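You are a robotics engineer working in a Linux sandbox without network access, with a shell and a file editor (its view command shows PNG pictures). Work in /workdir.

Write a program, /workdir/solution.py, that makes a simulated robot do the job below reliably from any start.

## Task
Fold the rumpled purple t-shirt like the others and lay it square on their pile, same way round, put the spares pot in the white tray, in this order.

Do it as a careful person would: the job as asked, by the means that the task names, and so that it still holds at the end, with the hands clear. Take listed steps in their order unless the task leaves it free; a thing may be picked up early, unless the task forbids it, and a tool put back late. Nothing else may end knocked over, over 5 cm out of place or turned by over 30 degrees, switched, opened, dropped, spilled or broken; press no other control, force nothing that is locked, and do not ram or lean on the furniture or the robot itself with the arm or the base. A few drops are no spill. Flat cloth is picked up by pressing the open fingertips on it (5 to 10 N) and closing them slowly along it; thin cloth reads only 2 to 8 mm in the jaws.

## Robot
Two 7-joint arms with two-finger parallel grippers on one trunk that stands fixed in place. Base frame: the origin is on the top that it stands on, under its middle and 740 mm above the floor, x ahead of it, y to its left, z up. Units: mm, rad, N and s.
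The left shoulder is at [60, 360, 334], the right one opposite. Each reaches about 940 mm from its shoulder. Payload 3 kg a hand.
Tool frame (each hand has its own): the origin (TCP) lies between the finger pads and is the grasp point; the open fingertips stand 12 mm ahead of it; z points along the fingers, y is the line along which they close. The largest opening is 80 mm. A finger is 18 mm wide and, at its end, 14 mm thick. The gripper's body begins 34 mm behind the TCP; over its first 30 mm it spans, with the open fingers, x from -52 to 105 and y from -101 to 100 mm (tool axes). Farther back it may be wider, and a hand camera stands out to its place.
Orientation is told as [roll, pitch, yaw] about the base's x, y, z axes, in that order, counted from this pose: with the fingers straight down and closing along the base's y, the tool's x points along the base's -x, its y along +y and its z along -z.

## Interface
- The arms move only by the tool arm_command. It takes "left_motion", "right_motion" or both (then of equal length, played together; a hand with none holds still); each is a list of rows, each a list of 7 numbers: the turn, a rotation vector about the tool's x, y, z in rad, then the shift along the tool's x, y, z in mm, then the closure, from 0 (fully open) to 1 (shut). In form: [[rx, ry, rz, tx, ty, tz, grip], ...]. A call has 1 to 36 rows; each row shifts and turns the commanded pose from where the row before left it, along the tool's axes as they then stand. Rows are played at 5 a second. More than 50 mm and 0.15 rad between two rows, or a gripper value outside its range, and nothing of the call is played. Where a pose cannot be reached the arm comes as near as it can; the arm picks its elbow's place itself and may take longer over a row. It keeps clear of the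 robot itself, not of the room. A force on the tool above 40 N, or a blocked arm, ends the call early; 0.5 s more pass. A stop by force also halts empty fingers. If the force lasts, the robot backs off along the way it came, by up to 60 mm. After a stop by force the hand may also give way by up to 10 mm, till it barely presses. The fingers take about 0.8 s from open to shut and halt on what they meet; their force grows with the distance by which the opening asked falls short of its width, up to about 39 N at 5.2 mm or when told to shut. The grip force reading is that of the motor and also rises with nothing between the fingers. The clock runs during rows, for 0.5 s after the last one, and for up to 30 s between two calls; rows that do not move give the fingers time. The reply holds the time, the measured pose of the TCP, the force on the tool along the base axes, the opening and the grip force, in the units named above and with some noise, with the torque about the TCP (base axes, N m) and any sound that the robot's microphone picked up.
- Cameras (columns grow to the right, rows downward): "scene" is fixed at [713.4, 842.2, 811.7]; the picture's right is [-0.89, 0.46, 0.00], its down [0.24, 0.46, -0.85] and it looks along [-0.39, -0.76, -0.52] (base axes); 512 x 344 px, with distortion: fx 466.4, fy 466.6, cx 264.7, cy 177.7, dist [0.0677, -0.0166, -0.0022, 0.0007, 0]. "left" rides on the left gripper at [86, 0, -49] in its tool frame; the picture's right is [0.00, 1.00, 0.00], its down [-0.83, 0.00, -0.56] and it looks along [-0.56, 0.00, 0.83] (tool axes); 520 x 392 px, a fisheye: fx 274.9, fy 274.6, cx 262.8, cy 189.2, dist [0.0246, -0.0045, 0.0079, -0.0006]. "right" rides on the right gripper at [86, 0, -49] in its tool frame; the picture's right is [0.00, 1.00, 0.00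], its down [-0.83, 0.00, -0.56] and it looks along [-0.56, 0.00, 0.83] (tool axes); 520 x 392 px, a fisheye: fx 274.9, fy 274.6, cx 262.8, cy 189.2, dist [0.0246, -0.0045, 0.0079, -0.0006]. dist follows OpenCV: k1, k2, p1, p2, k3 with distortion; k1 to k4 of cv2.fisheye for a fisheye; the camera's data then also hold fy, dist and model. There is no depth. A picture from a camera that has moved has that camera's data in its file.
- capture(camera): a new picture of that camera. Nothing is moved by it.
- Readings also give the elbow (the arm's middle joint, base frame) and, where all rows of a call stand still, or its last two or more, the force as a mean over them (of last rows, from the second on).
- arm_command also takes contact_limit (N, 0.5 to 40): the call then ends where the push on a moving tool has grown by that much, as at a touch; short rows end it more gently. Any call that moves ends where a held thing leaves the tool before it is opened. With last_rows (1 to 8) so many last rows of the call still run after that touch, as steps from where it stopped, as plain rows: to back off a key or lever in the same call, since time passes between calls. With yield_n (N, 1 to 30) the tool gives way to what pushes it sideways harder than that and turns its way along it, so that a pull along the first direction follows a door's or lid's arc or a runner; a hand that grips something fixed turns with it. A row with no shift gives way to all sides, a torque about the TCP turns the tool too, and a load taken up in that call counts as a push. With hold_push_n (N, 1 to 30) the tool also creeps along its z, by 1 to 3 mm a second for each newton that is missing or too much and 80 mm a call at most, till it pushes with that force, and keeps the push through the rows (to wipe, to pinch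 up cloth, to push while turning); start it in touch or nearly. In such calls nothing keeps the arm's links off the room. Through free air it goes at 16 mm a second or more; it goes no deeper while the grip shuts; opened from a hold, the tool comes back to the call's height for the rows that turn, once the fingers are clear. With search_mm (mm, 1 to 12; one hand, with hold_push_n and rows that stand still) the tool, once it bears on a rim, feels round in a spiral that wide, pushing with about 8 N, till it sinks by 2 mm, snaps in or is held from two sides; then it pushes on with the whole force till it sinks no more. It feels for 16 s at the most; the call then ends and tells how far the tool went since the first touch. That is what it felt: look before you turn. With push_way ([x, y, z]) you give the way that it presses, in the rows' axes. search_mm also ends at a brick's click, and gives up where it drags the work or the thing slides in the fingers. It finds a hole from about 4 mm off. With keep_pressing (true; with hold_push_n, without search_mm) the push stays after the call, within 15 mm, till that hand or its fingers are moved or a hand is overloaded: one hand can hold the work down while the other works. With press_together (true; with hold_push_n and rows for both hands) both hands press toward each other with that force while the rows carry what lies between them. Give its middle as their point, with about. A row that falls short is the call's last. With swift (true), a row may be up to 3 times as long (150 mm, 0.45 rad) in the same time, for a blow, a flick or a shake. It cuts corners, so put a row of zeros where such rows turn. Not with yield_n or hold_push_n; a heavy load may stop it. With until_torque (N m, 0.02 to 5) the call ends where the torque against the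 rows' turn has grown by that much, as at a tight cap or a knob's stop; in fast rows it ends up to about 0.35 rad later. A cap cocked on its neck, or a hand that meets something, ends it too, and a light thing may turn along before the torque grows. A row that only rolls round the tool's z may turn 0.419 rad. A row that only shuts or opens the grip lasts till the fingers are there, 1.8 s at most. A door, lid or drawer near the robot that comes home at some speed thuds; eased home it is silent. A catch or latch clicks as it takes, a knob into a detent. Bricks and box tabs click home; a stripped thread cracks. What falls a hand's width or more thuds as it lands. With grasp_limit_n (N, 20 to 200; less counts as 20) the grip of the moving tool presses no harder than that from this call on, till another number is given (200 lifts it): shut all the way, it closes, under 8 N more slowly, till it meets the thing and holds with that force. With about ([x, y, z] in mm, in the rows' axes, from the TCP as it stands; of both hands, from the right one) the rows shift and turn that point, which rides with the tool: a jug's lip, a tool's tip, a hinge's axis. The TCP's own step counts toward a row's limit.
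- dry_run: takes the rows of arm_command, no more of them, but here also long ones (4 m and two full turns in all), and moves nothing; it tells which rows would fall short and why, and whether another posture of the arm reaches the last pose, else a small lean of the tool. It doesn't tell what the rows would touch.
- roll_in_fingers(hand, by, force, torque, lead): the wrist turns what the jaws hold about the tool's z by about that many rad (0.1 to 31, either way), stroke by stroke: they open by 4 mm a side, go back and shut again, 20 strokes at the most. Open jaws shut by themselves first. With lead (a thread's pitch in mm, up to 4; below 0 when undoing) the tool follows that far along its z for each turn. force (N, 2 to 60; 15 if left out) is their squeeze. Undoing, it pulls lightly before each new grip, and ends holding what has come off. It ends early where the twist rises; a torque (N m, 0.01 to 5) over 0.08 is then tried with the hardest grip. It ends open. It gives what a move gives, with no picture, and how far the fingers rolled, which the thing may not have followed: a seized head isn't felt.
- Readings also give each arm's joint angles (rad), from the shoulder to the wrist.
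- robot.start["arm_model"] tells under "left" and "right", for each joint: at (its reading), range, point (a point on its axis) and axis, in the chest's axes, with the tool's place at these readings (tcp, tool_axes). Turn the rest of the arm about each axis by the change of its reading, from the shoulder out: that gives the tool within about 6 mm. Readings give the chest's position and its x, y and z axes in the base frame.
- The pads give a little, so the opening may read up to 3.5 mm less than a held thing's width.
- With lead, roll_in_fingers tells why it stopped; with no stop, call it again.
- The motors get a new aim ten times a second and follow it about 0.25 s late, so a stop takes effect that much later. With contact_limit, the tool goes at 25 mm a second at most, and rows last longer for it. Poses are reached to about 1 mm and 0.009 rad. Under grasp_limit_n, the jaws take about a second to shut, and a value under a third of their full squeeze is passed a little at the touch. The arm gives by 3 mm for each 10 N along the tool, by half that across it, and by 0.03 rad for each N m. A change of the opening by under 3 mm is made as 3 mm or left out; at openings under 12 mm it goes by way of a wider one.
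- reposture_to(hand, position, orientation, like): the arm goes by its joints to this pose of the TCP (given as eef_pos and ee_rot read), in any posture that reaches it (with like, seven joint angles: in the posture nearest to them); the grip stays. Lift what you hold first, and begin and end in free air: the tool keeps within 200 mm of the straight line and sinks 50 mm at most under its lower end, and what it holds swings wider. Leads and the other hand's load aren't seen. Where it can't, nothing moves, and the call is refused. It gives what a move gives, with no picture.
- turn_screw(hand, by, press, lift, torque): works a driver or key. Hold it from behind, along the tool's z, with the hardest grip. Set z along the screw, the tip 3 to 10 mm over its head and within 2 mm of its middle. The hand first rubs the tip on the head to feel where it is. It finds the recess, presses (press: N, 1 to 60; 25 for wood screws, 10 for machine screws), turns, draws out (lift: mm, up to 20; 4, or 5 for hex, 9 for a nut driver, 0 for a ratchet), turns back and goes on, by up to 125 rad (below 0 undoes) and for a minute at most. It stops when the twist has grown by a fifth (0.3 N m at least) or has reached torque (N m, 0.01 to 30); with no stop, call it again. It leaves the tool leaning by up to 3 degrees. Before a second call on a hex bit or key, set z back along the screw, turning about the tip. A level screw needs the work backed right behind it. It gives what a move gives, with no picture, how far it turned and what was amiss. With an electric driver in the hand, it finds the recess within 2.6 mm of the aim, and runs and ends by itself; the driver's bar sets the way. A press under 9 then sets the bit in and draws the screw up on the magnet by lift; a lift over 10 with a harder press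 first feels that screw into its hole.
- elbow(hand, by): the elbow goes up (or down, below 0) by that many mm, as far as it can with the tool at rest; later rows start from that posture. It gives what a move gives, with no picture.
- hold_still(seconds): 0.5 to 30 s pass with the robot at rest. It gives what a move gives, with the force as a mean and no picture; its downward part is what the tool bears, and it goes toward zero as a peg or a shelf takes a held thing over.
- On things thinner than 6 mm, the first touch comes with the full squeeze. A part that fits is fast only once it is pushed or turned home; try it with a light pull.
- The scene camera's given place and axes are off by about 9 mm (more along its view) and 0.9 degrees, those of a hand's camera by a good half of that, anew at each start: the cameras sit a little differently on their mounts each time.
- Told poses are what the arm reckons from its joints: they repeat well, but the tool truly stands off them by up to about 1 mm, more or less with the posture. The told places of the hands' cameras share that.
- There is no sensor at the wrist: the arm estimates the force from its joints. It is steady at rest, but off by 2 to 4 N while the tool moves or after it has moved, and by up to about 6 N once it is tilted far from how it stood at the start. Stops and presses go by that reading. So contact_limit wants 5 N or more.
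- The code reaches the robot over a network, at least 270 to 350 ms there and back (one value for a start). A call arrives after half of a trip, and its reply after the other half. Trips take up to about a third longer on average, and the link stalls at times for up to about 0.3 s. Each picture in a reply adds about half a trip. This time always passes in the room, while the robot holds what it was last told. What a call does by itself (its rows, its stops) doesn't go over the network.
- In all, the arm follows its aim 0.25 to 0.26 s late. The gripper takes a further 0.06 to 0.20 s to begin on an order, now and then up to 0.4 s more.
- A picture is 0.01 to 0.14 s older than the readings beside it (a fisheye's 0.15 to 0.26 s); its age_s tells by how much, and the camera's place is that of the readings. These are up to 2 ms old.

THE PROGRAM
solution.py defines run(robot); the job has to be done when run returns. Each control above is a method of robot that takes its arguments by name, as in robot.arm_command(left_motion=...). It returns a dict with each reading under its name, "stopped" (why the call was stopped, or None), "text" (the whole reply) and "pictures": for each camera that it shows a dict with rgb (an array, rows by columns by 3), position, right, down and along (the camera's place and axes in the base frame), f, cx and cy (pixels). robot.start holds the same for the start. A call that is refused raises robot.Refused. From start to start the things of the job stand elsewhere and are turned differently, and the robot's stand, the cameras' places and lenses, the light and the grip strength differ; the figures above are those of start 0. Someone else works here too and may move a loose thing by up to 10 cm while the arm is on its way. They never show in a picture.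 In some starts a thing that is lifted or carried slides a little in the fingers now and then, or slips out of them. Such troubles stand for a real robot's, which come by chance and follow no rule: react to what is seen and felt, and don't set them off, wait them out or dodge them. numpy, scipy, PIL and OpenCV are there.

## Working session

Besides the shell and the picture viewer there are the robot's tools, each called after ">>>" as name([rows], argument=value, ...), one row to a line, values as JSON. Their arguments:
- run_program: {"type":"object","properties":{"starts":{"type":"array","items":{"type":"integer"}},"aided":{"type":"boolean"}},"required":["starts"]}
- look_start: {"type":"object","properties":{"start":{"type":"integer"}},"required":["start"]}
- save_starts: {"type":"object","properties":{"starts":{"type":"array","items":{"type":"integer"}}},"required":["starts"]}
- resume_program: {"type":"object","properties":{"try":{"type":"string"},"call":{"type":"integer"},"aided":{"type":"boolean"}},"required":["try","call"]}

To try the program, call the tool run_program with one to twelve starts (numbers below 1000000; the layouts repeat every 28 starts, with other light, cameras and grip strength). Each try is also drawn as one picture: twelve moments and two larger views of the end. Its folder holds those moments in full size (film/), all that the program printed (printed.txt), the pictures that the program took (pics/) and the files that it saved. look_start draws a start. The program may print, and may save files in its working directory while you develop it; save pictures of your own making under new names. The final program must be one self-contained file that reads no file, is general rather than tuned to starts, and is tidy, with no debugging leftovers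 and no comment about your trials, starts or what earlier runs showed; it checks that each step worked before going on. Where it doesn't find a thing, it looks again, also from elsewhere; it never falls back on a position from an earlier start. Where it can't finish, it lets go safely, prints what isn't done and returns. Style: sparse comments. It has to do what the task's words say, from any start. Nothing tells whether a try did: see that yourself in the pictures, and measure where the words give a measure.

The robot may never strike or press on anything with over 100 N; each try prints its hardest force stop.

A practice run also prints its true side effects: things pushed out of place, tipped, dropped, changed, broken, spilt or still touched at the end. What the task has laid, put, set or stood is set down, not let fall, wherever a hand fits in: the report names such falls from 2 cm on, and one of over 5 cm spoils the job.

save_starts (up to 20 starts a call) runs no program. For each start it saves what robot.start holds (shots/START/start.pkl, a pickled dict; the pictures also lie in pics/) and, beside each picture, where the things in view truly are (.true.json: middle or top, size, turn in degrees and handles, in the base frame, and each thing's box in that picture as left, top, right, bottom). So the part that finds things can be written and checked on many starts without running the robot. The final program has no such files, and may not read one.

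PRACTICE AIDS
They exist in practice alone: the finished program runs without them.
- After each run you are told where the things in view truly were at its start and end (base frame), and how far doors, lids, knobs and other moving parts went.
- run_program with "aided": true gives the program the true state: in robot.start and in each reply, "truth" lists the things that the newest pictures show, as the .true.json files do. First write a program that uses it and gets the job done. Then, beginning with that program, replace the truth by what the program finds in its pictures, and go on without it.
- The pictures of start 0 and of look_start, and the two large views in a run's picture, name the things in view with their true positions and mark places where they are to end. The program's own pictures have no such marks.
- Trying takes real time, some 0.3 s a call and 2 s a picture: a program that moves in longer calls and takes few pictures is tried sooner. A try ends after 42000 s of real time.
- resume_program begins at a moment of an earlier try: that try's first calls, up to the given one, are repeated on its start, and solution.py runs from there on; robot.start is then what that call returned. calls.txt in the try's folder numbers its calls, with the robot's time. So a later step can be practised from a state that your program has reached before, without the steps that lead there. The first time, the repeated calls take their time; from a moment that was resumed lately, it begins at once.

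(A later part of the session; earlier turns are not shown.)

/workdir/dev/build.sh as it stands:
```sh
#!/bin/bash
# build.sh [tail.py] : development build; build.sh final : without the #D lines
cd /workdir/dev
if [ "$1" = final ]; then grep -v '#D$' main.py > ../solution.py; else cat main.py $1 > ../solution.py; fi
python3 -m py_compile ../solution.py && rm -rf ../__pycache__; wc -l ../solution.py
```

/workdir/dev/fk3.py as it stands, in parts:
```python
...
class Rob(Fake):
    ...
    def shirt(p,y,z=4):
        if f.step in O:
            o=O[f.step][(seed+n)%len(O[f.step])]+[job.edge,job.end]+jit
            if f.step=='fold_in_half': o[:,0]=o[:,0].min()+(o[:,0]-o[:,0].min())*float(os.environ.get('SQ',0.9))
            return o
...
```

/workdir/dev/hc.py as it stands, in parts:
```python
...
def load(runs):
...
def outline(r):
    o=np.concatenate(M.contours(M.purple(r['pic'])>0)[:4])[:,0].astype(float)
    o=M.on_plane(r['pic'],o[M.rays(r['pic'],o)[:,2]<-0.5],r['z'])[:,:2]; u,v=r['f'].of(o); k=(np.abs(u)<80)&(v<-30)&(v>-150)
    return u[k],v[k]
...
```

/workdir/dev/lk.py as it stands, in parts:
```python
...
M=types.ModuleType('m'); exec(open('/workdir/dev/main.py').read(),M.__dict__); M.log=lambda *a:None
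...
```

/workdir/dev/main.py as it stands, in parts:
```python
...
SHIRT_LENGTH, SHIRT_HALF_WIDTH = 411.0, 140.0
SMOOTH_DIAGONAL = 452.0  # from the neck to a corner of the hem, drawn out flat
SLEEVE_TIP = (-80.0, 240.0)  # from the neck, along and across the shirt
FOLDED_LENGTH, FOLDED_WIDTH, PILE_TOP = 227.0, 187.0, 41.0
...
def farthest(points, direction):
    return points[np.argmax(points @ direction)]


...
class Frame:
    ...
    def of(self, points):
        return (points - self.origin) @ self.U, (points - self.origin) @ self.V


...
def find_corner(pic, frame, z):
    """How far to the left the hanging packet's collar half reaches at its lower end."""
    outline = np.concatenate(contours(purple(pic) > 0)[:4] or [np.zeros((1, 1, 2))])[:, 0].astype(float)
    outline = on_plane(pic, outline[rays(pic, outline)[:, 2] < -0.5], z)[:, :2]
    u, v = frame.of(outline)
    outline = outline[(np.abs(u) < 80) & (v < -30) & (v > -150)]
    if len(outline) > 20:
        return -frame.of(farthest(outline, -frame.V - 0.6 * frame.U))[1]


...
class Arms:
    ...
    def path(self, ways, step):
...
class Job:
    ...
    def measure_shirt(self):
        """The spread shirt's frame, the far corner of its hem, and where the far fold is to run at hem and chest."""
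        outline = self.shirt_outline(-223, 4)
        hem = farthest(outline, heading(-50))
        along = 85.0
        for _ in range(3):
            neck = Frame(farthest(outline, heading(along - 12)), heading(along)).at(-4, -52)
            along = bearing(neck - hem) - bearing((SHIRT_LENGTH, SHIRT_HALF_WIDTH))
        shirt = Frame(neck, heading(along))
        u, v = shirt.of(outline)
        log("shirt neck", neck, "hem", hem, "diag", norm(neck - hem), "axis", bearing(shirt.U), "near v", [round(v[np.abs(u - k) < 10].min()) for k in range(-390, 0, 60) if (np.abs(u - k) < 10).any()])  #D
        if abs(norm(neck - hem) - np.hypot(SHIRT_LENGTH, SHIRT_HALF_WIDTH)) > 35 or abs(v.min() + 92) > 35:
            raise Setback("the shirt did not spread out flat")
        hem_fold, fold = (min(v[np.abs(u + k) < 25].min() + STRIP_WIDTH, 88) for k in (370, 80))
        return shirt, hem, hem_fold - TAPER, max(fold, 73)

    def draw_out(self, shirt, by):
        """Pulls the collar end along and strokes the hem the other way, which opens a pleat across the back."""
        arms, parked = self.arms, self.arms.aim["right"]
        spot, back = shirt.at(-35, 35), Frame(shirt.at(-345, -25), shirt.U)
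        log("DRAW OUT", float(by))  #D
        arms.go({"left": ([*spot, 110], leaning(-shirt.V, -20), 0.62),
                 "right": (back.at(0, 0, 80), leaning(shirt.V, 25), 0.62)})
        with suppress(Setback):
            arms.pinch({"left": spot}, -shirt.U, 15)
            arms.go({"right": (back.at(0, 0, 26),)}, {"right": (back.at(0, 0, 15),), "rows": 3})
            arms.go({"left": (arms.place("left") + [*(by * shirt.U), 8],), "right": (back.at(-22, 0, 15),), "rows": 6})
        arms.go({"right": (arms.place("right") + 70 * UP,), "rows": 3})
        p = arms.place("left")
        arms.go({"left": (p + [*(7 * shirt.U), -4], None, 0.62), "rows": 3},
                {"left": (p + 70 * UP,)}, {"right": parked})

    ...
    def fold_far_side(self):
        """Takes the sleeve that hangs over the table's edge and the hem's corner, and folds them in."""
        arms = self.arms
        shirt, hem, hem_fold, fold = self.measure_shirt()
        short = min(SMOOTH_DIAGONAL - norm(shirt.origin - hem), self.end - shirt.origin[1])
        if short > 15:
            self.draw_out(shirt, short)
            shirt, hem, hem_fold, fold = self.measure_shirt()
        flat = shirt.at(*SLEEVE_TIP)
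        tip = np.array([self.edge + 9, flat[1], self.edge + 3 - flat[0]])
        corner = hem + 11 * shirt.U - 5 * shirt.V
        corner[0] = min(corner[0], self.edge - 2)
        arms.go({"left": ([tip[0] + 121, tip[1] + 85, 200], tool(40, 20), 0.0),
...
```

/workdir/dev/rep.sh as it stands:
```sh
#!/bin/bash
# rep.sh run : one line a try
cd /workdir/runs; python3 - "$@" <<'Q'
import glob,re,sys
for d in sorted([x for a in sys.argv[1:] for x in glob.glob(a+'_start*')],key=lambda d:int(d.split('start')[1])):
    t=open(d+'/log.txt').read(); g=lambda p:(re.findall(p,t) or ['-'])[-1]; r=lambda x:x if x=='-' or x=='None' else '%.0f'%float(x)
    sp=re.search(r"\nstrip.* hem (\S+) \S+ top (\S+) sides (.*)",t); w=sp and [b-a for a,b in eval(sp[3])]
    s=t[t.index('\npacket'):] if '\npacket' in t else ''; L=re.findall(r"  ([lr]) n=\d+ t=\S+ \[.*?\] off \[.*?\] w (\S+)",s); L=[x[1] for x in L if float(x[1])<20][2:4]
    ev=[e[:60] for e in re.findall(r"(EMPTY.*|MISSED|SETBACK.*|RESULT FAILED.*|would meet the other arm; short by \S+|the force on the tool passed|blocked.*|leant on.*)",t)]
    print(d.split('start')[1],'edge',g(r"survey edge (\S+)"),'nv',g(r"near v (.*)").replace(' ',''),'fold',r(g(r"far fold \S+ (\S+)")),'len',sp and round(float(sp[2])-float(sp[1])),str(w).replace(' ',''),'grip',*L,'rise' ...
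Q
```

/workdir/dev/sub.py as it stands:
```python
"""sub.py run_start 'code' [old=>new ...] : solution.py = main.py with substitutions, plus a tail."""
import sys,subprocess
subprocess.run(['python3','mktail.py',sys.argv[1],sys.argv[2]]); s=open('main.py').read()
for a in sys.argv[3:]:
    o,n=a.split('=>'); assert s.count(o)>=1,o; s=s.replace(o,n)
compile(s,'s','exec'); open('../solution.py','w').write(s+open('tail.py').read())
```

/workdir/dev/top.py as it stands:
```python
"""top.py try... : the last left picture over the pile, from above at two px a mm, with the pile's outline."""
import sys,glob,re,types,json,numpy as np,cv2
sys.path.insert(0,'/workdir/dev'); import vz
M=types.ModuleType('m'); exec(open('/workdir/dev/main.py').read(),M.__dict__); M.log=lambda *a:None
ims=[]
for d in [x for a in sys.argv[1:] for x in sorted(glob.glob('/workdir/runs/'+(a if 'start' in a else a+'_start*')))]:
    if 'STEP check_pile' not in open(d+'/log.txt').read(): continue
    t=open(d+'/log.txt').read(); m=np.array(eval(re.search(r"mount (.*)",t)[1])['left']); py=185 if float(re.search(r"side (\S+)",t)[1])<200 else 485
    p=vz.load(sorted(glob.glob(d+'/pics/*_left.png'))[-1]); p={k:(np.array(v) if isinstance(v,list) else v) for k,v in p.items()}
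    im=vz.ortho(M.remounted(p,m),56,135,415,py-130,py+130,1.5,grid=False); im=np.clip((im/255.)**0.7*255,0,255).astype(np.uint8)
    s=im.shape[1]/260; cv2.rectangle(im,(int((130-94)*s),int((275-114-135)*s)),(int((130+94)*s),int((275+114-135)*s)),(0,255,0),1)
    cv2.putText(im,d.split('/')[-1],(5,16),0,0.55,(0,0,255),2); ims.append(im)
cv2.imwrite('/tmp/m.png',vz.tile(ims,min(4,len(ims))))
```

View /tmp/m.png

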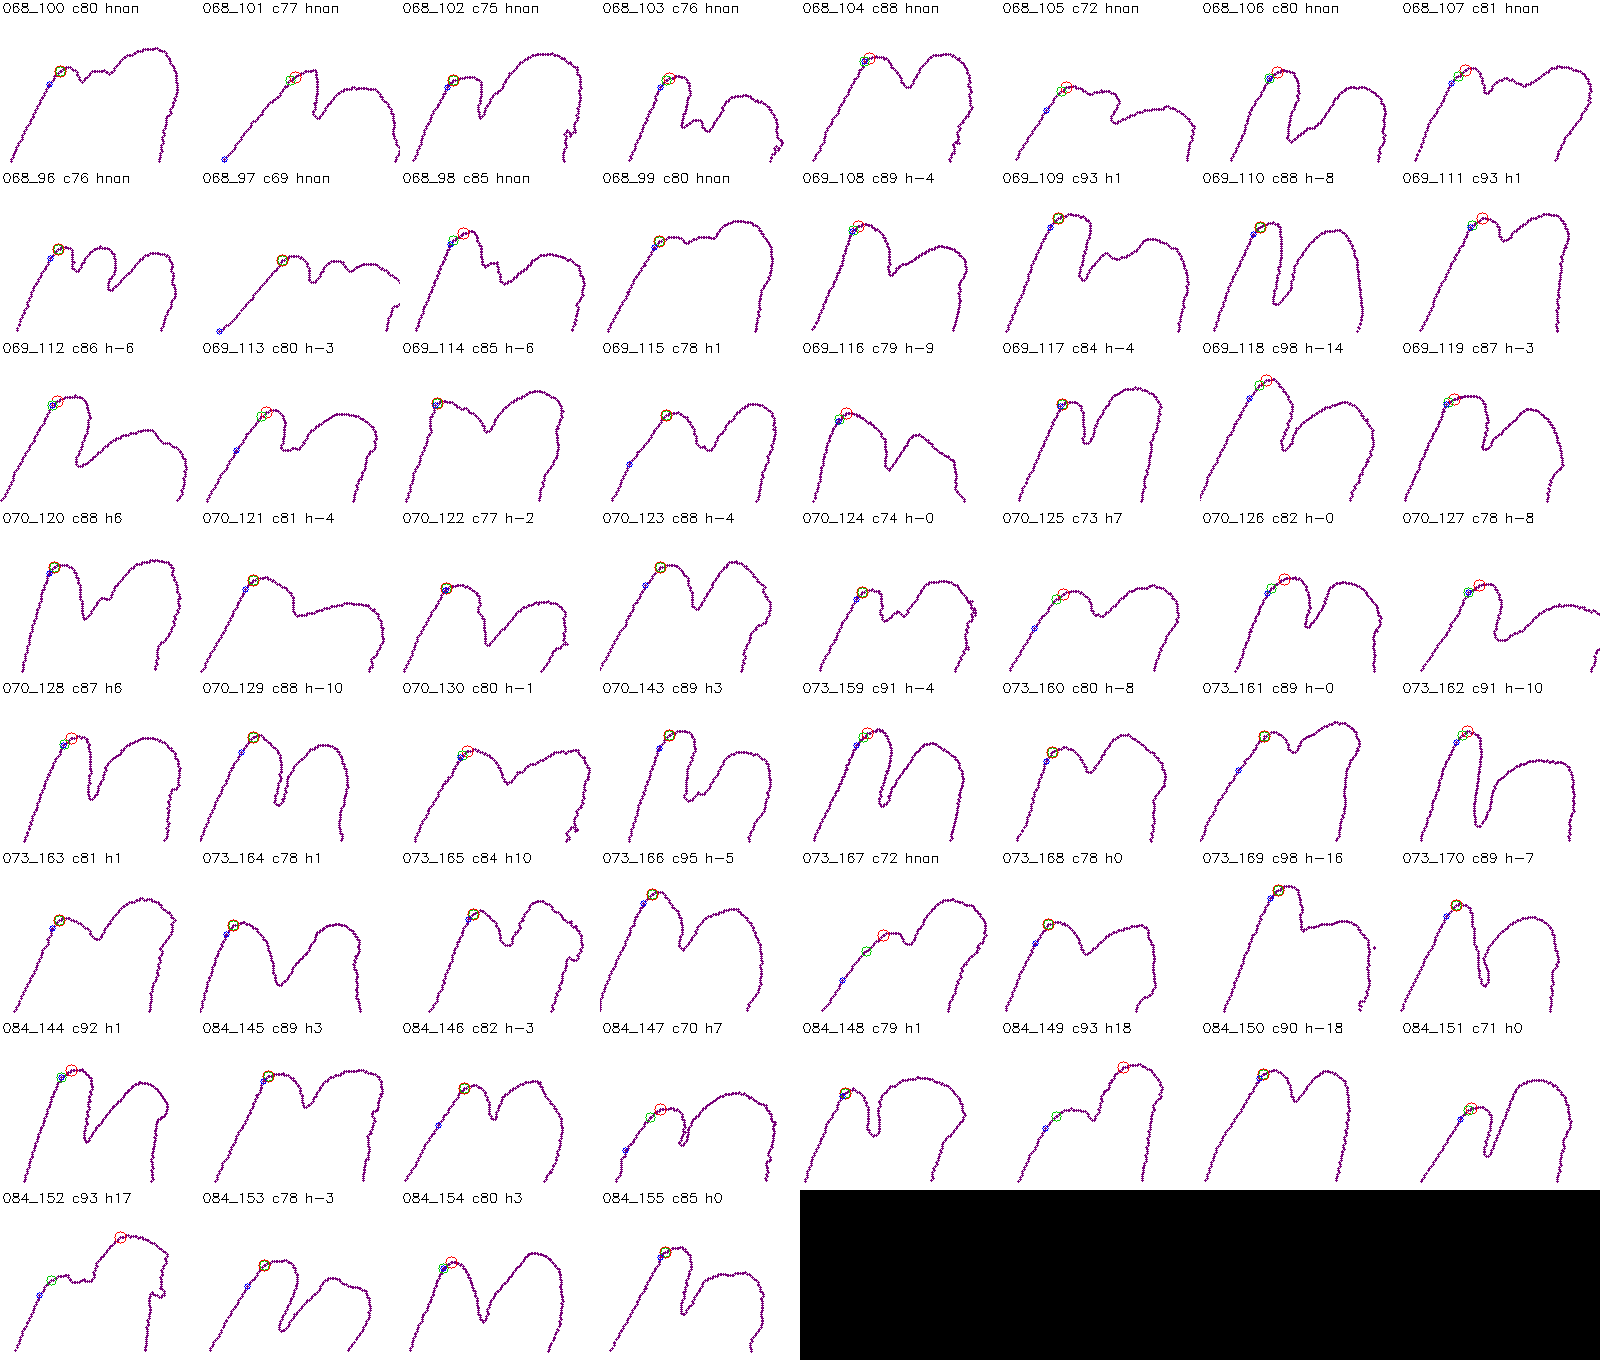

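```bash
cd /workdir/dev; python3 - <<'E'
s=open('main.py').read()
o='''        return -frame.of(farthest(outline, -frame.V - 0.6 * frame.U))[1]'''
n='''        lobe = outline[norm(outline - farthest(outline, -frame.V - frame.U), axis=1) < 15]
        return -frame.of(farthest(lobe, -frame.V - 0.6 * frame.U))[1]'''
assert o in s; s=s.replace(o,n)
o=s[s.index('SMOOTH_DIAGONAL = 452.0'):s.index('SLEEVE_TIP =')]
s=s.replace(o,'PLEATED = 430.0  # a shorter diagonal from the neck to the hem shows a pleat across the back\n')
o=s[s.index('        short = min(SMOOTH_DIAGONAL'):s.index('            shirt, hem, hem_fold, fold = self.measure_shirt()\n        flat')]
s=s.replace(o,'''        if norm(shirt.origin - hem) < PLEATED:
            self.draw_out(shirt)
''')
s=s.replace('def draw_out(self, shirt, by):','def draw_out(self, shirt):')
s=s.replace('''        arms, parked = self.arms, self.arms.aim["right"]
        spot, back''','''        arms, parked, by = self.arms, self.arms.aim["right"], np.clip(self.end - shirt.origin[1], 0, 25)
        spot, back''')
open('main.py','w').write(s)
E
diff main_084.py main.py; python3 - <<'E'
import sys; sys.path.insert(0,'/workdir/dev')
from hc import *
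for r in load(['068','069','070','073','084']):
    c=M.find_corner(r['pic'],r['f'],r['z'])
    if abs(c-r['c'])>0.7: print(r['run'],r['c'],round(c,1))
E
for n in 149 152; do grep -B3 -A2 "STEP lay_on_pile" /workdir/runs/084_start$n/log.txt | cut -c1-80; grep -n "" /workdir/runs/084_start$n/calls.txt | sed -n 60,72p; done
```

```text
30c30
< SMOOTH_DIAGONAL = 452.0  # from the neck to a corner of the hem, drawn out flat
---
> PLEATED = 430.0  # a shorter diagonal from the neck to the hem shows a pleat across the back
415c415,416
<         return -frame.of(farthest(outline, -frame.V - 0.6 * frame.U))[1]
---
>         lobe = outline[norm(outline - farthest(outline, -frame.V - frame.U), axis=1) < 15]
>         return -frame.of(farthest(lobe, -frame.V - 0.6 * frame.U))[1]
774c775
<     def draw_out(self, shirt, by):
---
>     def draw_out(self, shirt):
776c777
<         arms, parked = self.arms, self.arms.aim["right"]
---
>         arms, parked, by = self.arms, self.arms.aim["right"], np.clip(self.end - shirt.origin[1], 0, 25)
816,818c817,818
<         short = min(SMOOTH_DIAGONAL - norm(shirt.origin - hem), self.end - shirt.origin[1])
<         if short > 15:
<             self.draw_out(shirt, short)
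---
>         if norm(shirt.origin - hem) < PLEATED:
>             self.draw_out(shirt)
084_start149 93.49 68.4
084_start152 93.34 69.8
  r n=2 t=175.9 [315.2, 311.1, 89.5] off [0.3, -0.27, -0.5] w 43.8 F [-2.1, -0.1
  l n=9 t=178.6 [529.5, 262.4, 140.1] off [-0.5, 0.83, 0.1] w 44.1 F [-1.3, 3.0,
  r n=9 t=178.6 [360.5, -38.5, 140.1] off [0.5, -0.07, 0.1] w 43.8 F [-3.6, 0.3,
STEP lay_on_pile
  r settle t=184.5 [519.7, -28.5, 170.3] q [0.5, 0.5, 0.1, 1.7, 0.3, 1.4, -2.7] 
  r n=1 t=185.9 [519.6, -28.5, 170.3] off [-0.4, -0.07, 0.3] w 55.6 F [-5.2, -0.
60:60 144.2 s capture
61:61 147.3 s reposture_to
62:62 152.6 s reposture_to
63:63 156.4 s arm_command
64:64 169.8 s arm_command
65:65 174.2 s arm_command
66:66 175.9 s arm_command
67:67 178.6 s arm_command
68:68 184.5 s reposture_to
69:69 185.9 s arm_command
70:70 191.2 s reposture_to
71:71 192.7 s arm_command
72:72 193.1 s capture
  r n=2 t=176.2 [309.4, 330.2, 90.0] off [0.16, -1.25, 0.0] w 43.7 F [-0.3, 0.3,
  l n=10 t=179.0 [534.2, 260.6, 140.8] off [0.2, -0.51, 0.8] w 44.0 F [0.6, -1.9
  r n=10 t=179.0 [364.4, -39.3, 139.7] off [0.4, -0.41, -0.3] w 43.7 F [-0.8, 2.
STEP lay_on_pile
  r settle t=184.9 [523.7, -29.0, 170.2] q [0.5, 0.6, 0.0, 1.7, 0.3, 1.5, -2.7] 
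  r n=1 t=186.1 [523.7, -29.0, 170.1] off [-0.3, -0.11, 0.1] w 55.8 F [-1.2, 1.1
60:60 153.4 s capture
61:61 156.5 s reposture_to
62:62 161.6 s reposture_to
63:63 165.3 s arm_command
64:64 170.3 s arm_command
65:65 174.7 s arm_command
66:66 176.2 s arm_command
67:67 179.0 s arm_command
68:68 184.9 s reposture_to
69:69 186.1 s arm_command
70:70 191.2 s reposture_to
71:71 192.3 s arm_command
72:72 192.6 s capture
```

```bash
cd /workdir/dev; python3 sub.py 084_start149 'for s in (job.lay_on_pile, job.check_pile):
    log("STEP", s.__name__); s()'
```

```text
(no output)
```

>>> resume_program(try="084_start149", call=67, aided=true)

```text
start 149: the program ran to its end; ended at 231 s after 21 calls; force stops 0; side effects: none; picture: runs/085_start149/film.png
truly, at the start (base frame, mm): purple t-shirt middle [305.0, 34.0, 22.0], its own corners (two of the hem, then the upper outer ends) [[354.0, 60.0, 3.0], [301.0, 28.0, 2.0], [269.0, 95.0, 1.0], [354.0, -79.0, 2.0]], the middle of its top edge [261.0, -3.0, 2.0], 22% lying open; spares pot middle [95.0, -211.0, 17.0], turned -94.0 degrees; order tray top [231.0, -282.0, 4.0], turned 91.0 degrees; white tray middle [231.0, -282.0, 11.0], turned 91.0 degrees
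truly, at the end (base frame, mm): purple t-shirt middle [280.0, 485.0, 56.0], its own corners (two of the hem, then the upper outer ends) [[184.0, 461.0, 46.0], [199.0, 536.0, 47.0], [233.0, 423.0, 65.0], [228.0, 550.0, 51.0]], the middle of its top edge [162.0, 465.0, 42.0], 27% lying open; spares pot middle [95.0, -211.0, 17.0], turned -94.0 degrees; order tray top [231.0, -282.0, 4.0], turned 91.0 degrees; folded purple t-shirt middle [275.0, 485.0, 31.0], turned 91.0 degrees; folded purple t-shirt middle [265.0, 481.0, 10.0], turned 89.0 degrees; white tray middle [231.0, -282.0, 11.0], turned 91.0 degrees
```

```bash
cd /workdir/dev; python3 sub.py 084_start152 'for s in (job.lay_on_pile, job.check_pile):
    log("STEP", s.__name__); s()'
```

```text
(no output)
```

>>> resume_program(try="084_start152", call=67, aided=true)

```text
start 152: the program ran to its end; ended at 227 s after 21 calls; force stops 0; side effects: none; picture: runs/086_start152/film.png
truly, at the start (base frame, mm): purple t-shirt middle [284.0, 91.0, 22.0], its own corners (two of the hem, then the upper outer ends) [[339.0, 96.0, 3.0], [278.0, 87.0, 2.0], [273.0, 161.0, 1.0], [287.0, -32.0, 2.0]], the middle of its top edge [229.0, 73.0, 2.0], 22% lying open; spares pot middle [48.0, -167.0, 17.0], turned -101.0 degrees; order tray top [300.0, -259.0, 4.0], turned 111.0 degrees; white tray middle [300.0, -259.0, 11.0], turned 111.0 degrees
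truly, at the end (base frame, mm): purple t-shirt middle [280.0, 486.0, 56.0], its own corners (two of the hem, then the upper outer ends) [[194.0, 456.0, 48.0], [204.0, 543.0, 59.0], [241.0, 425.0, 67.0], [243.0, 559.0, 55.0]], the middle of its top edge [168.0, 471.0, 43.0], 25% lying open; spares pot middle [48.0, -167.0, 17.0], turned -101.0 degrees; order tray top [300.0, -259.0, 4.0], turned 111.0 degrees; folded purple t-shirt middle [277.0, 485.0, 31.0], turned 92.0 degrees; folded purple t-shirt middle [267.0, 480.0, 10.0], turned 89.0 degrees; white tray middle [300.0, -259.0, 11.0], turned 111.0 degrees
```

```bash
cd /workdir/dev; grep -h "^hang lead\|^final\|Error" /workdir/runs/08[56]*/log.txt; python3 top.py 084_start149 085 084_start152 086
```

```text
hang lead 0.11 rise 9.93 corner 66.14 short 22.86 spread 58
final [277.37, 488.71] [1.0, 0.04] 232.6 194.35 from [280.56, 483.57] heart 16.85
hang lead 0.87 rise 8.24 corner 69.82 short 19.47 spread 58.3
final [276.09, 490.11] [1.0, 0.01] 225.57 195.0 from [279.18, 483.11] heart 18.07
```

View /tmp/m.png

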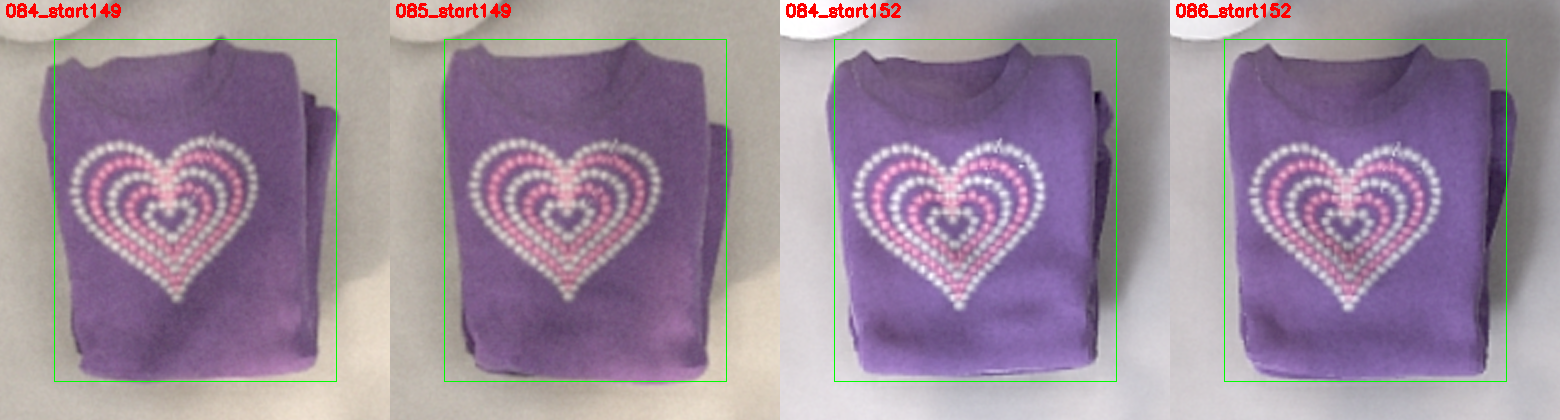

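```bash
cd /workdir/dev; sed -i 's/hem_fold - TAPER, max(fold, 73)/hem_fold - TAPER, max(fold, 77)/' main.py; grep -n "max(fold" main.py; cp main.py main_087.py; ./build.sh
```

```text
773:        return shirt, hem, hem_fold - TAPER, max(fold, 77)
1131 ../solution.py
```

>>> run_program(starts=[156,157,158,171,172,173,174,175,176,177,178,179])

```text
start 156: the program ran to its end; ended at 323 s after 147 calls; force stops 0; side effects: none; picture: runs/087_start156/film.png
truly, at the start (base frame, mm): purple t-shirt middle [277.0, 143.0, 22.0], its own corners (two of the hem, then the upper outer ends) [[330.0, 159.0, 3.0], [272.0, 138.0, 2.0], [253.0, 209.0, 1.0], [304.0, 23.0, 2.0]], the middle of its top edge [226.0, 115.0, 2.0], 22% lying open; spares pot middle [86.0, -82.0, 17.0], turned -57.0 degrees; order tray top [394.0, -273.0, 4.0], turned 95.0 degrees; white tray middle [394.0, -273.0, 11.0], turned 95.0 degrees
truly, at the end (base frame, mm): purple t-shirt middle [285.0, 485.0, 58.0], its own corners (two of the hem, then the upper outer ends) [[184.0, 436.0, 50.0], [197.0, 528.0, 49.0], [247.0, 429.0, 74.0], [260.0, 553.0, 58.0]], the middle of its top edge [175.0, 477.0, 43.0], 25% lying open; spares pot middle [395.0, -274.0, 21.0], turned -85.0 degrees; order tray top [394.0, -273.0, 4.0], turned 95.0 degrees; white tray middle [394.0, -273.0, 11.0], turned 95.0 degrees; folded purple t-shirt middle [275.0, 485.0, 31.0], turned 91.0 degrees; folded purple t-shirt middle [265.0, 481.0, 10.0], turned 89.0 degrees

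start 157: the program ran to its end; ended at 257 s after 113 calls; force stops 0; side effects: none; picture: runs/087_start157/film.png
truly, at the start (base frame, mm): purple t-shirt middle [237.0, 117.0, 22.0], its own corners (two of the hem, then the upper outer ends) [[291.0, 129.0, 3.0], [231.0, 113.0, 2.0], [218.0, 185.0, 1.0], [255.0, -4.0, 2.0]], the middle of its top edge [184.0, 93.0, 2.0], 22% lying open; spares pot middle [139.0, -145.0, 17.0], turned 121.0 degrees; order tray top [302.0, -216.0, 4.0], turned 92.0 degrees; white tray middle [302.0, -216.0, 11.0], turned 92.0 degrees
truly, at the end (base frame, mm): purple t-shirt middle [276.0, 485.0, 55.0], its own corners (two of the hem, then the upper outer ends) [[195.0, 422.0, 46.0], [210.0, 547.0, 58.0], [233.0, 425.0, 67.0], [234.0, 526.0, 64.0]], the middle of its top edge [159.0, 498.0, 41.0], 28% lying open; spares pot middle [303.0, -220.0, 21.0], turned 111.0 degrees; order tray top [302.0, -216.0, 4.0], turned 92.0 degrees; white tray middle [302.0, -216.0, 11.0], turned 92.0 degrees; folded purple t-shirt middle [275.0, 485.0, 31.0], turned 91.0 degrees; folded purple t-shirt middle [265.0, 481.0, 10.0], turned 89.0 degrees

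start 158: the program ran to its end; ended at 282 s after 129 calls; force stops 1, the hardest at 46 N; side effects: none; picture: runs/087_start158/film.png
truly, at the start (base frame, mm): purple t-shirt middle [212.0, 24.0, 22.0], its own corners (two of the hem, then the upper outer ends) [[261.0, 51.0, 3.0], [209.0, 18.0, 2.0], [175.0, 83.0, 1.0], [265.0, -87.0, 1.0]], the middle of its top edge [169.0, -15.0, 2.0], 22% lying open; spares pot middle [118.0, -141.0, 17.0], turned 32.0 degrees; order tray top [335.0, -316.0, 4.0], turned 65.0 degrees; white tray middle [335.0, -316.0, 11.0], turned 65.0 degrees
truly, at the end (base frame, mm): purple t-shirt middle [272.0, 485.0, 54.0], its own corners (two of the hem, then the upper outer ends) [[194.0, 469.0, 46.0], [195.0, 524.0, 47.0], [211.0, 419.0, 61.0], [227.0, 544.0, 56.0]], the middle of its top edge [153.0, 478.0, 29.0], 28% lying open; spares pot middle [334.0, -320.0, 21.0], turned 30.0 degrees; order tray top [335.0, -316.0, 4.0], turned 65.0 degrees; white tray middle [335.0, -316.0, 11.0], turned 65.0 degrees; folded purple t-shirt middle [275.0, 485.0, 31.0], turned 91.0 degrees; folded purple t-shirt middle [265.0, 481.0, 10.0], turned 89.0 degrees

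start 171: the program ran to its end; ended at 280 s after 113 calls; force stops 0; side effects: none; picture: runs/087_start171/film.png
truly, at the start (base frame, mm): purple t-shirt middle [279.0, 13.0, 22.0], its own corners (two of the hem, then the upper outer ends) [[334.0, 13.0, 3.0], [273.0, 9.0, 2.0], [275.0, 83.0, 1.0], [270.0, -110.0, 2.0]], the middle of its top edge [222.0, 0.0, 2.0], 22% lying open; spares pot middle [64.0, -194.0, 17.0], turned -101.0 degrees; order tray top [256.0, -355.0, 4.0], turned 148.0 degrees; white tray middle [256.0, -355.0, 11.0], turned 148.0 degrees
truly, at the end (base frame, mm): purple t-shirt middle [280.0, 481.0, 55.0], its own corners (two of the hem, then the upper outer ends) [[185.0, 444.0, 53.0], [203.0, 521.0, 51.0], [227.0, 429.0, 66.0], [224.0, 529.0, 62.0]], the middle of its top edge [169.0, 474.0, 43.0], 27% lying open; spares pot middle [256.0, -361.0, 21.0], turned 175.0 degrees; order tray top [256.0, -355.0, 4.0], turned 148.0 degrees; white tray middle [256.0, -355.0, 11.0], turned 148.0 degrees; folded purple t-shirt middle [275.0, 485.0, 31.0], turned 91.0 degrees; folded purple t-shirt middle [265.0, 481.0, 10.0], turned 89.0 degrees

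start 172: the program ran to its end; ended at 281 s after 115 calls; force stops 0; side effects: none; picture: runs/087_start172/film.png
truly, at the start (base frame, mm): purple t-shirt middle [252.0, -136.0, 22.0], its own corners (two of the hem, then the upper outer ends) [[303.0, -112.0, 3.0], [248.0, -142.0, 2.0], [219.0, -74.0, 1.0], [297.0, -250.0, 2.0]], the middle of its top edge [207.0, -171.0, 2.0], 22% lying open; spares pot middle [251.0, -412.0, 17.0], turned -67.0 degrees; order tray top [132.0, -645.0, 4.0], turned 135.0 degrees; white tray middle [132.0, -645.0, 11.0], turned 135.0 degrees
truly, at the end (base frame, mm): purple t-shirt middle [276.0, 186.0, 57.0], its own corners (two of the hem, then the upper outer ends) [[190.0, 153.0, 45.0], [208.0, 216.0, 54.0], [219.0, 129.0, 66.0], [245.0, 244.0, 66.0]], the middle of its top edge [163.0, 198.0, 43.0], 25% lying open; spares pot middle [133.0, -647.0, 21.0], turned -67.0 degrees; order tray top [132.0, -645.0, 4.0], turned 135.0 degrees; white tray middle [132.0, -645.0, 11.0], turned 135.0 degrees; folded purple t-shirt middle [275.0, 185.0, 31.0], turned 91.0 degrees; folded purple t-shirt middle [265.0, 181.0, 10.0], turned 89.0 degrees

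start 173: the program ran to its end; ended at 269 s after 113 calls; force stops 0; side effects: none; picture: runs/087_start173/film.png
truly, at the start (base frame, mm): purple t-shirt middle [270.0, 14.0, 22.0], its own corners (two of the hem, then the upper outer ends) [[309.0, 54.0, 3.0], [268.0, 7.0, 2.0], [217.0, 60.0, 1.0], [352.0, -78.0, 1.0]], the middle of its top edge [239.0, -35.0, 2.0], 22% lying open; spares pot middle [168.0, -218.0, 17.0], turned 78.0 degrees; order tray top [343.0, -257.0, 4.0], turned 10.0 degrees; white tray middle [343.0, -257.0, 11.0], turned 10.0 degrees
truly, at the end (base frame, mm): purple t-shirt middle [282.0, 486.0, 55.0], its own corners (two of the hem, then the upper outer ends) [[191.0, 445.0, 51.0], [197.0, 507.0, 45.0], [242.0, 426.0, 65.0], [233.0, 550.0, 58.0]], the middle of its top edge [164.0, 485.0, 43.0], 25% lying open; spares pot middle [338.0, -262.0, 21.0], turned 29.0 degrees; order tray top [343.0, -257.0, 4.0], turned 10.0 degrees; white tray middle [343.0, -257.0, 11.0], turned 10.0 degrees; folded purple t-shirt middle [275.0, 485.0, 31.0], turned 91.0 degrees; folded purple t-shirt middle [265.0, 481.0, 10.0], turned 89.0 degrees

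start 174: the program ran to its end; ended at 290 s after 114 calls; force stops 1, the hardest at 40 N; side effects: none; picture: runs/087_start174/film.png
truly, at the start (base frame, mm): purple t-shirt middle [197.0, 118.0, 22.0], its own corners (two of the hem, then the upper outer ends) [[252.0, 131.0, 3.0], [192.0, 114.0, 2.0], [178.0, 186.0, 1.0], [217.0, -3.0, 1.0]], the middle of its top edge [145.0, 93.0, 2.0], 22% lying open; spares pot middle [201.0, -173.0, 17.0], turned 126.0 degrees; order tray top [340.0, -311.0, 4.0], turned -65.0 degrees; white tray middle [340.0, -311.0, 11.0], turned -65.0 degrees
truly, at the end (base frame, mm): purple t-shirt middle [282.0, 483.0, 55.0], its own corners (two of the hem, then the upper outer ends) [[191.0, 432.0, 45.0], [195.0, 515.0, 59.0], [238.0, 435.0, 70.0], [224.0, 536.0, 52.0]], the middle of its top edge [176.0, 484.0, 43.0], 26% lying open; spares pot middle [342.0, -314.0, 21.0], turned 126.0 degrees; order tray top [340.0, -311.0, 4.0], turned -65.0 degrees; white tray middle [340.0, -311.0, 11.0], turned -65.0 degrees; folded purple t-shirt middle [275.0, 485.0, 31.0], turned 91.0 degrees; folded purple t-shirt middle [265.0, 481.0, 10.0], turned 89.0 degrees

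start 175: the program ran to its end; ended at 273 s after 114 calls; force stops 0; side effects: none; picture: runs/087_start175/film.png
truly, at the start (base frame, mm): purple t-shirt middle [321.0, -172.0, 22.0], its own corners (two of the hem, then the upper outer ends) [[367.0, -140.0, 3.0], [318.0, -179.0, 2.0], [277.0, -118.0, 1.0], [386.0, -277.0, 2.0]], the middle of its top edge [283.0, -215.0, 2.0], 22% lying open; spares pot middle [137.0, -615.0, 17.0], turned -33.0 degrees; order tray top [338.0, -449.0, 4.0], turned -4.0 degrees
truly, at the end (base frame, mm): purple t-shirt middle [272.0, 182.0, 55.0], its own corners (two of the hem, then the upper outer ends) [[191.0, 153.0, 44.0], [194.0, 217.0, 52.0], [213.0, 117.0, 63.0], [221.0, 247.0, 57.0]], the middle of its top edge [156.0, 165.0, 33.0], 26% lying open; spares pot middle [336.0, -450.0, 21.0], turned -34.0 degrees; order tray top [338.0, -449.0, 4.0], turned -4.0 degrees; white tray middle [338.0, -449.0, 11.0], turned -4.0 degrees; folded purple t-shirt middle [275.0, 185.0, 31.0], turned 91.0 degrees; folded purple t-shirt middle [265.0, 181.0, 10.0], turned 89.0 degrees

start 176: the program ran to its end; ended at 267 s after 113 calls; force stops 0; side effects: none; picture: runs/087_start176/film.png
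truly, at the start (base frame, mm): purple t-shirt middle [214.0, 146.0, 22.0], its own corners (two of the hem, then the upper outer ends) [[255.0, 184.0, 3.0], [212.0, 139.0, 2.0], [164.0, 195.0, 1.0], [291.0, 50.0, 2.0]], the middle of its top edge [181.0, 99.0, 2.0], 22% lying open; spares pot middle [166.0, -131.0, 17.0], turned 176.0 degrees; order tray top [312.0, -290.0, 4.0], turned 127.0 degrees; white tray middle [312.0, -290.0, 11.0], turned 127.0 degrees
truly, at the end (base frame, mm): purple t-shirt middle [284.0, 486.0, 55.0], its own corners (two of the hem, then the upper outer ends) [[194.0, 452.0, 45.0], [204.0, 529.0, 53.0], [241.0, 424.0, 69.0], [247.0, 550.0, 51.0]], the middle of its top edge [171.0, 476.0, 43.0], 26% lying open; spares pot middle [312.0, -296.0, 21.0], turned 175.0 degrees; order tray top [312.0, -290.0, 4.0], turned 127.0 degrees; white tray middle [312.0, -290.0, 11.0], turned 127.0 degrees; folded purple t-shirt middle [265.0, 481.0, 10.0], turned 89.0 degrees

start 177: the program ran to its end; ended at 277 s after 113 calls; force stops 0; side effects: none; picture: runs/087_start177/film.png
truly, at the start (base frame, mm): purple t-shirt middle [305.0, 34.0, 22.0], its own corners (two of the hem, then the upper outer ends) [[354.0, 60.0, 3.0], [301.0, 28.0, 2.0], [269.0, 95.0, 1.0], [354.0, -79.0, 2.0]], the middle of its top edge [261.0, -3.0, 2.0], 22% lying open; spares pot middle [95.0, -211.0, 17.0], turned -94.0 degrees; order tray top [231.0, -282.0, 4.0], turned 91.0 degrees; white tray middle [231.0, -282.0, 11.0], turned 91.0 degrees
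truly, at the end (base frame, mm): purple t-shirt middle [279.0, 487.0, 55.0], its own corners (two of the hem, then the upper outer ends) [[196.0, 449.0, 56.0], [205.0, 542.0, 53.0], [235.0, 425.0, 69.0], [241.0, 552.0, 55.0]], the middle of its top edge [159.0, 482.0, 40.0], 27% lying open; spares pot middle [231.0, -284.0, 21.0], turned -124.0 degrees; order tray top [231.0, -282.0, 4.0], turned 91.0 degrees; white tray middle [231.0, -282.0, 11.0], turned 91.0 degrees; folded purple t-shirt middle [275.0, 485.0, 31.0], turned 91.0 degrees; folded purple t-shirt middle [265.0, 481.0, 10.0], turned 89.0 degrees

start 178: the program ran to its end; ended at 260 s after 113 calls; force stops 0; side effects: none; picture: runs/087_start178/film.png
truly, at the start (base frame, mm): purple t-shirt middle [302.0, 28.0, 22.0], its own corners (two of the hem, then the upper outer ends) [[357.0, 41.0, 3.0], [297.0, 24.0, 2.0], [283.0, 96.0, 1.0], [322.0, -93.0, 2.0]], the middle of its top edge [250.0, 3.0, 2.0], 22% lying open; spares pot middle [104.0, -170.0, 17.0], turned -29.0 degrees; order tray top [342.0, -178.0, 4.0], turned 96.0 degrees; white tray middle [342.0, -178.0, 11.0], turned 96.0 degrees
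truly, at the end (base frame, mm): purple t-shirt middle [279.0, 483.0, 56.0], its own corners (two of the hem, then the upper outer ends) [[192.0, 447.0, 46.0], [184.0, 525.0, 43.0], [236.0, 422.0, 67.0], [236.0, 550.0, 58.0]], the middle of its top edge [165.0, 471.0, 43.0], 26% lying open; spares pot middle [340.0, -181.0, 21.0], turned -59.0 degrees; order tray top [342.0, -178.0, 4.0], turned 96.0 degrees; white tray middle [342.0, -178.0, 11.0], turned 96.0 degrees; folded purple t-shirt middle [277.0, 485.0, 31.0], turned 91.0 degrees; folded purple t-shirt middle [267.0, 481.0, 10.0], turned 89.0 degrees

start 179: the program ran to its end; ended at 262 s after 113 calls; force stops 0; side effects: none; picture: runs/087_start179/film.png
truly, at the start (base frame, mm): purple t-shirt middle [235.0, 48.0, 22.0], its own corners (two of the hem, then the upper outer ends) [[290.0, 53.0, 3.0], [229.0, 44.0, 2.0], [225.0, 118.0, 1.0], [237.0, -75.0, 1.0]], the middle of its top edge [180.0, 31.0, 2.0], 22% lying open; spares pot middle [147.0, -187.0, 17.0], turned 108.0 degrees; order tray top [281.0, -291.0, 4.0], turned 59.0 degrees; white tray middle [281.0, -291.0, 11.0], turned 59.0 degrees
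truly, at the end (base frame, mm): purple t-shirt middle [283.0, 491.0, 56.0], its own corners (two of the hem, then the upper outer ends) [[197.0, 440.0, 51.0], [199.0, 548.0, 46.0], [237.0, 440.0, 72.0], [245.0, 564.0, 56.0]], the middle of its top edge [175.0, 497.0, 45.0], 26% lying open; spares pot middle [283.0, -298.0, 21.0], turned 68.0 degrees; order tray top [281.0, -291.0, 4.0], turned 59.0 degrees; white tray middle [281.0, -291.0, 11.0], turned 59.0 degrees; folded purple t-shirt middle [275.0, 485.0, 31.0], turned 91.0 degrees; folded purple t-shirt middle [265.0, 481.0, 10.0], turned 89.0 degrees
```

```bash
cd /workdir/dev; ./rep.sh 087; cat /workdir/runs/087*/printed.txt; grep -c "DRAW OUT" /workdir/runs/087*/log.txt | grep -v ":0"; python3 top.py 087
```

```text
156 edge 470.0 nv [-87,-89,-89,-87,-83,-86,-87] fold 78 len 428 [147,160,165,165,162,163,162] grip 6.7 7.0 rise 2 size 224 181 heart 1 SETBACK what was held slipped from the fingers SETBACK what was held slipped from the fingers
157 edge 469.0 nv [-80,-86,-86,-82,-75,-80,-78] fold 85 len 420 [164,173,172,171,165,170,169] grip 6.8 6.5 rise 1 size 228 200 heart -20
158 edge 471.0 nv [-79,-84,-83,-76,-71,-85,-90] fold 77 len 412 [159,166,166,158,150,166,164] grip 5.9 6.9 rise 5 size 231 187 heart 7 the force on the tool passed the force on the tool passed SETBACK the pot is not where it was
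171 edge 472.0 nv [-86,-88,-86,-83,-77,-91,-92] fold 77 len 418 [160,161,161,157,152,170,171] grip 6.8 6.8 rise 6 size 226 199 heart -2
172 edge 469.0 nv [-65,-72,-72,-68,-64,-72,-71] fold 88 len 415 [147,155,158,156,151,159,157] grip 7.8 7.1 rise 0 size 224 180 heart -10
173 edge 471.0 nv [-62,-70,-72,-70,-69,-79,-83] fold 83 len 411 [155,159,157,151,149,167,162] grip 6.8 6.3 rise 2 size 226 177 heart -9
174 edge 472.0 nv [-89,-90,-88,-84,-86,-97,-99] fold 77 len 424 [161,165,163,161,164,172,179] grip 6.8 7.4 rise 2 size 223 199 heart -5 the force on the tool passed the force on the tool passed
175 edge 471.0 nv [-73,-84,-82,-78,-80,-90,-95] fold 77 len 418 [149,159,158,156,152,173,173] grip 7.0 6.7 rise 3 size 229 193 heart 7 would meet the other arm; short by 12.0
176 edge 471.0 nv [-85,-89,-86,-82,-74,-86,-85] fold 79 len 414 [159,166,162,160,155,166,163] grip 7.8 6.6 rise 4 size 220 190 heart 2
177 edge 470.0 nv [-82,-94,-89,-84,-79,-87,-90] fold 77 len 418 [157,174,171,165,158,166,167] grip 7.2 6.5 rise 0 size 227 191 heart 6
178 edge 471.0 nv [-72,-83,-82,-78,-73,-86,-90] fold 77 len 421 [145,158,158,156,148,172,165] grip 7.3 7.3 rise 8 size 228 188 heart 6
179 edge 472.0 nv [-86,-86,-85,-79,-78,-85,-84] fold 80 len 422 [166,168,167,161,153,169,160] grip 7.2 6.8 rise 0 size 221 202 heart -3
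```

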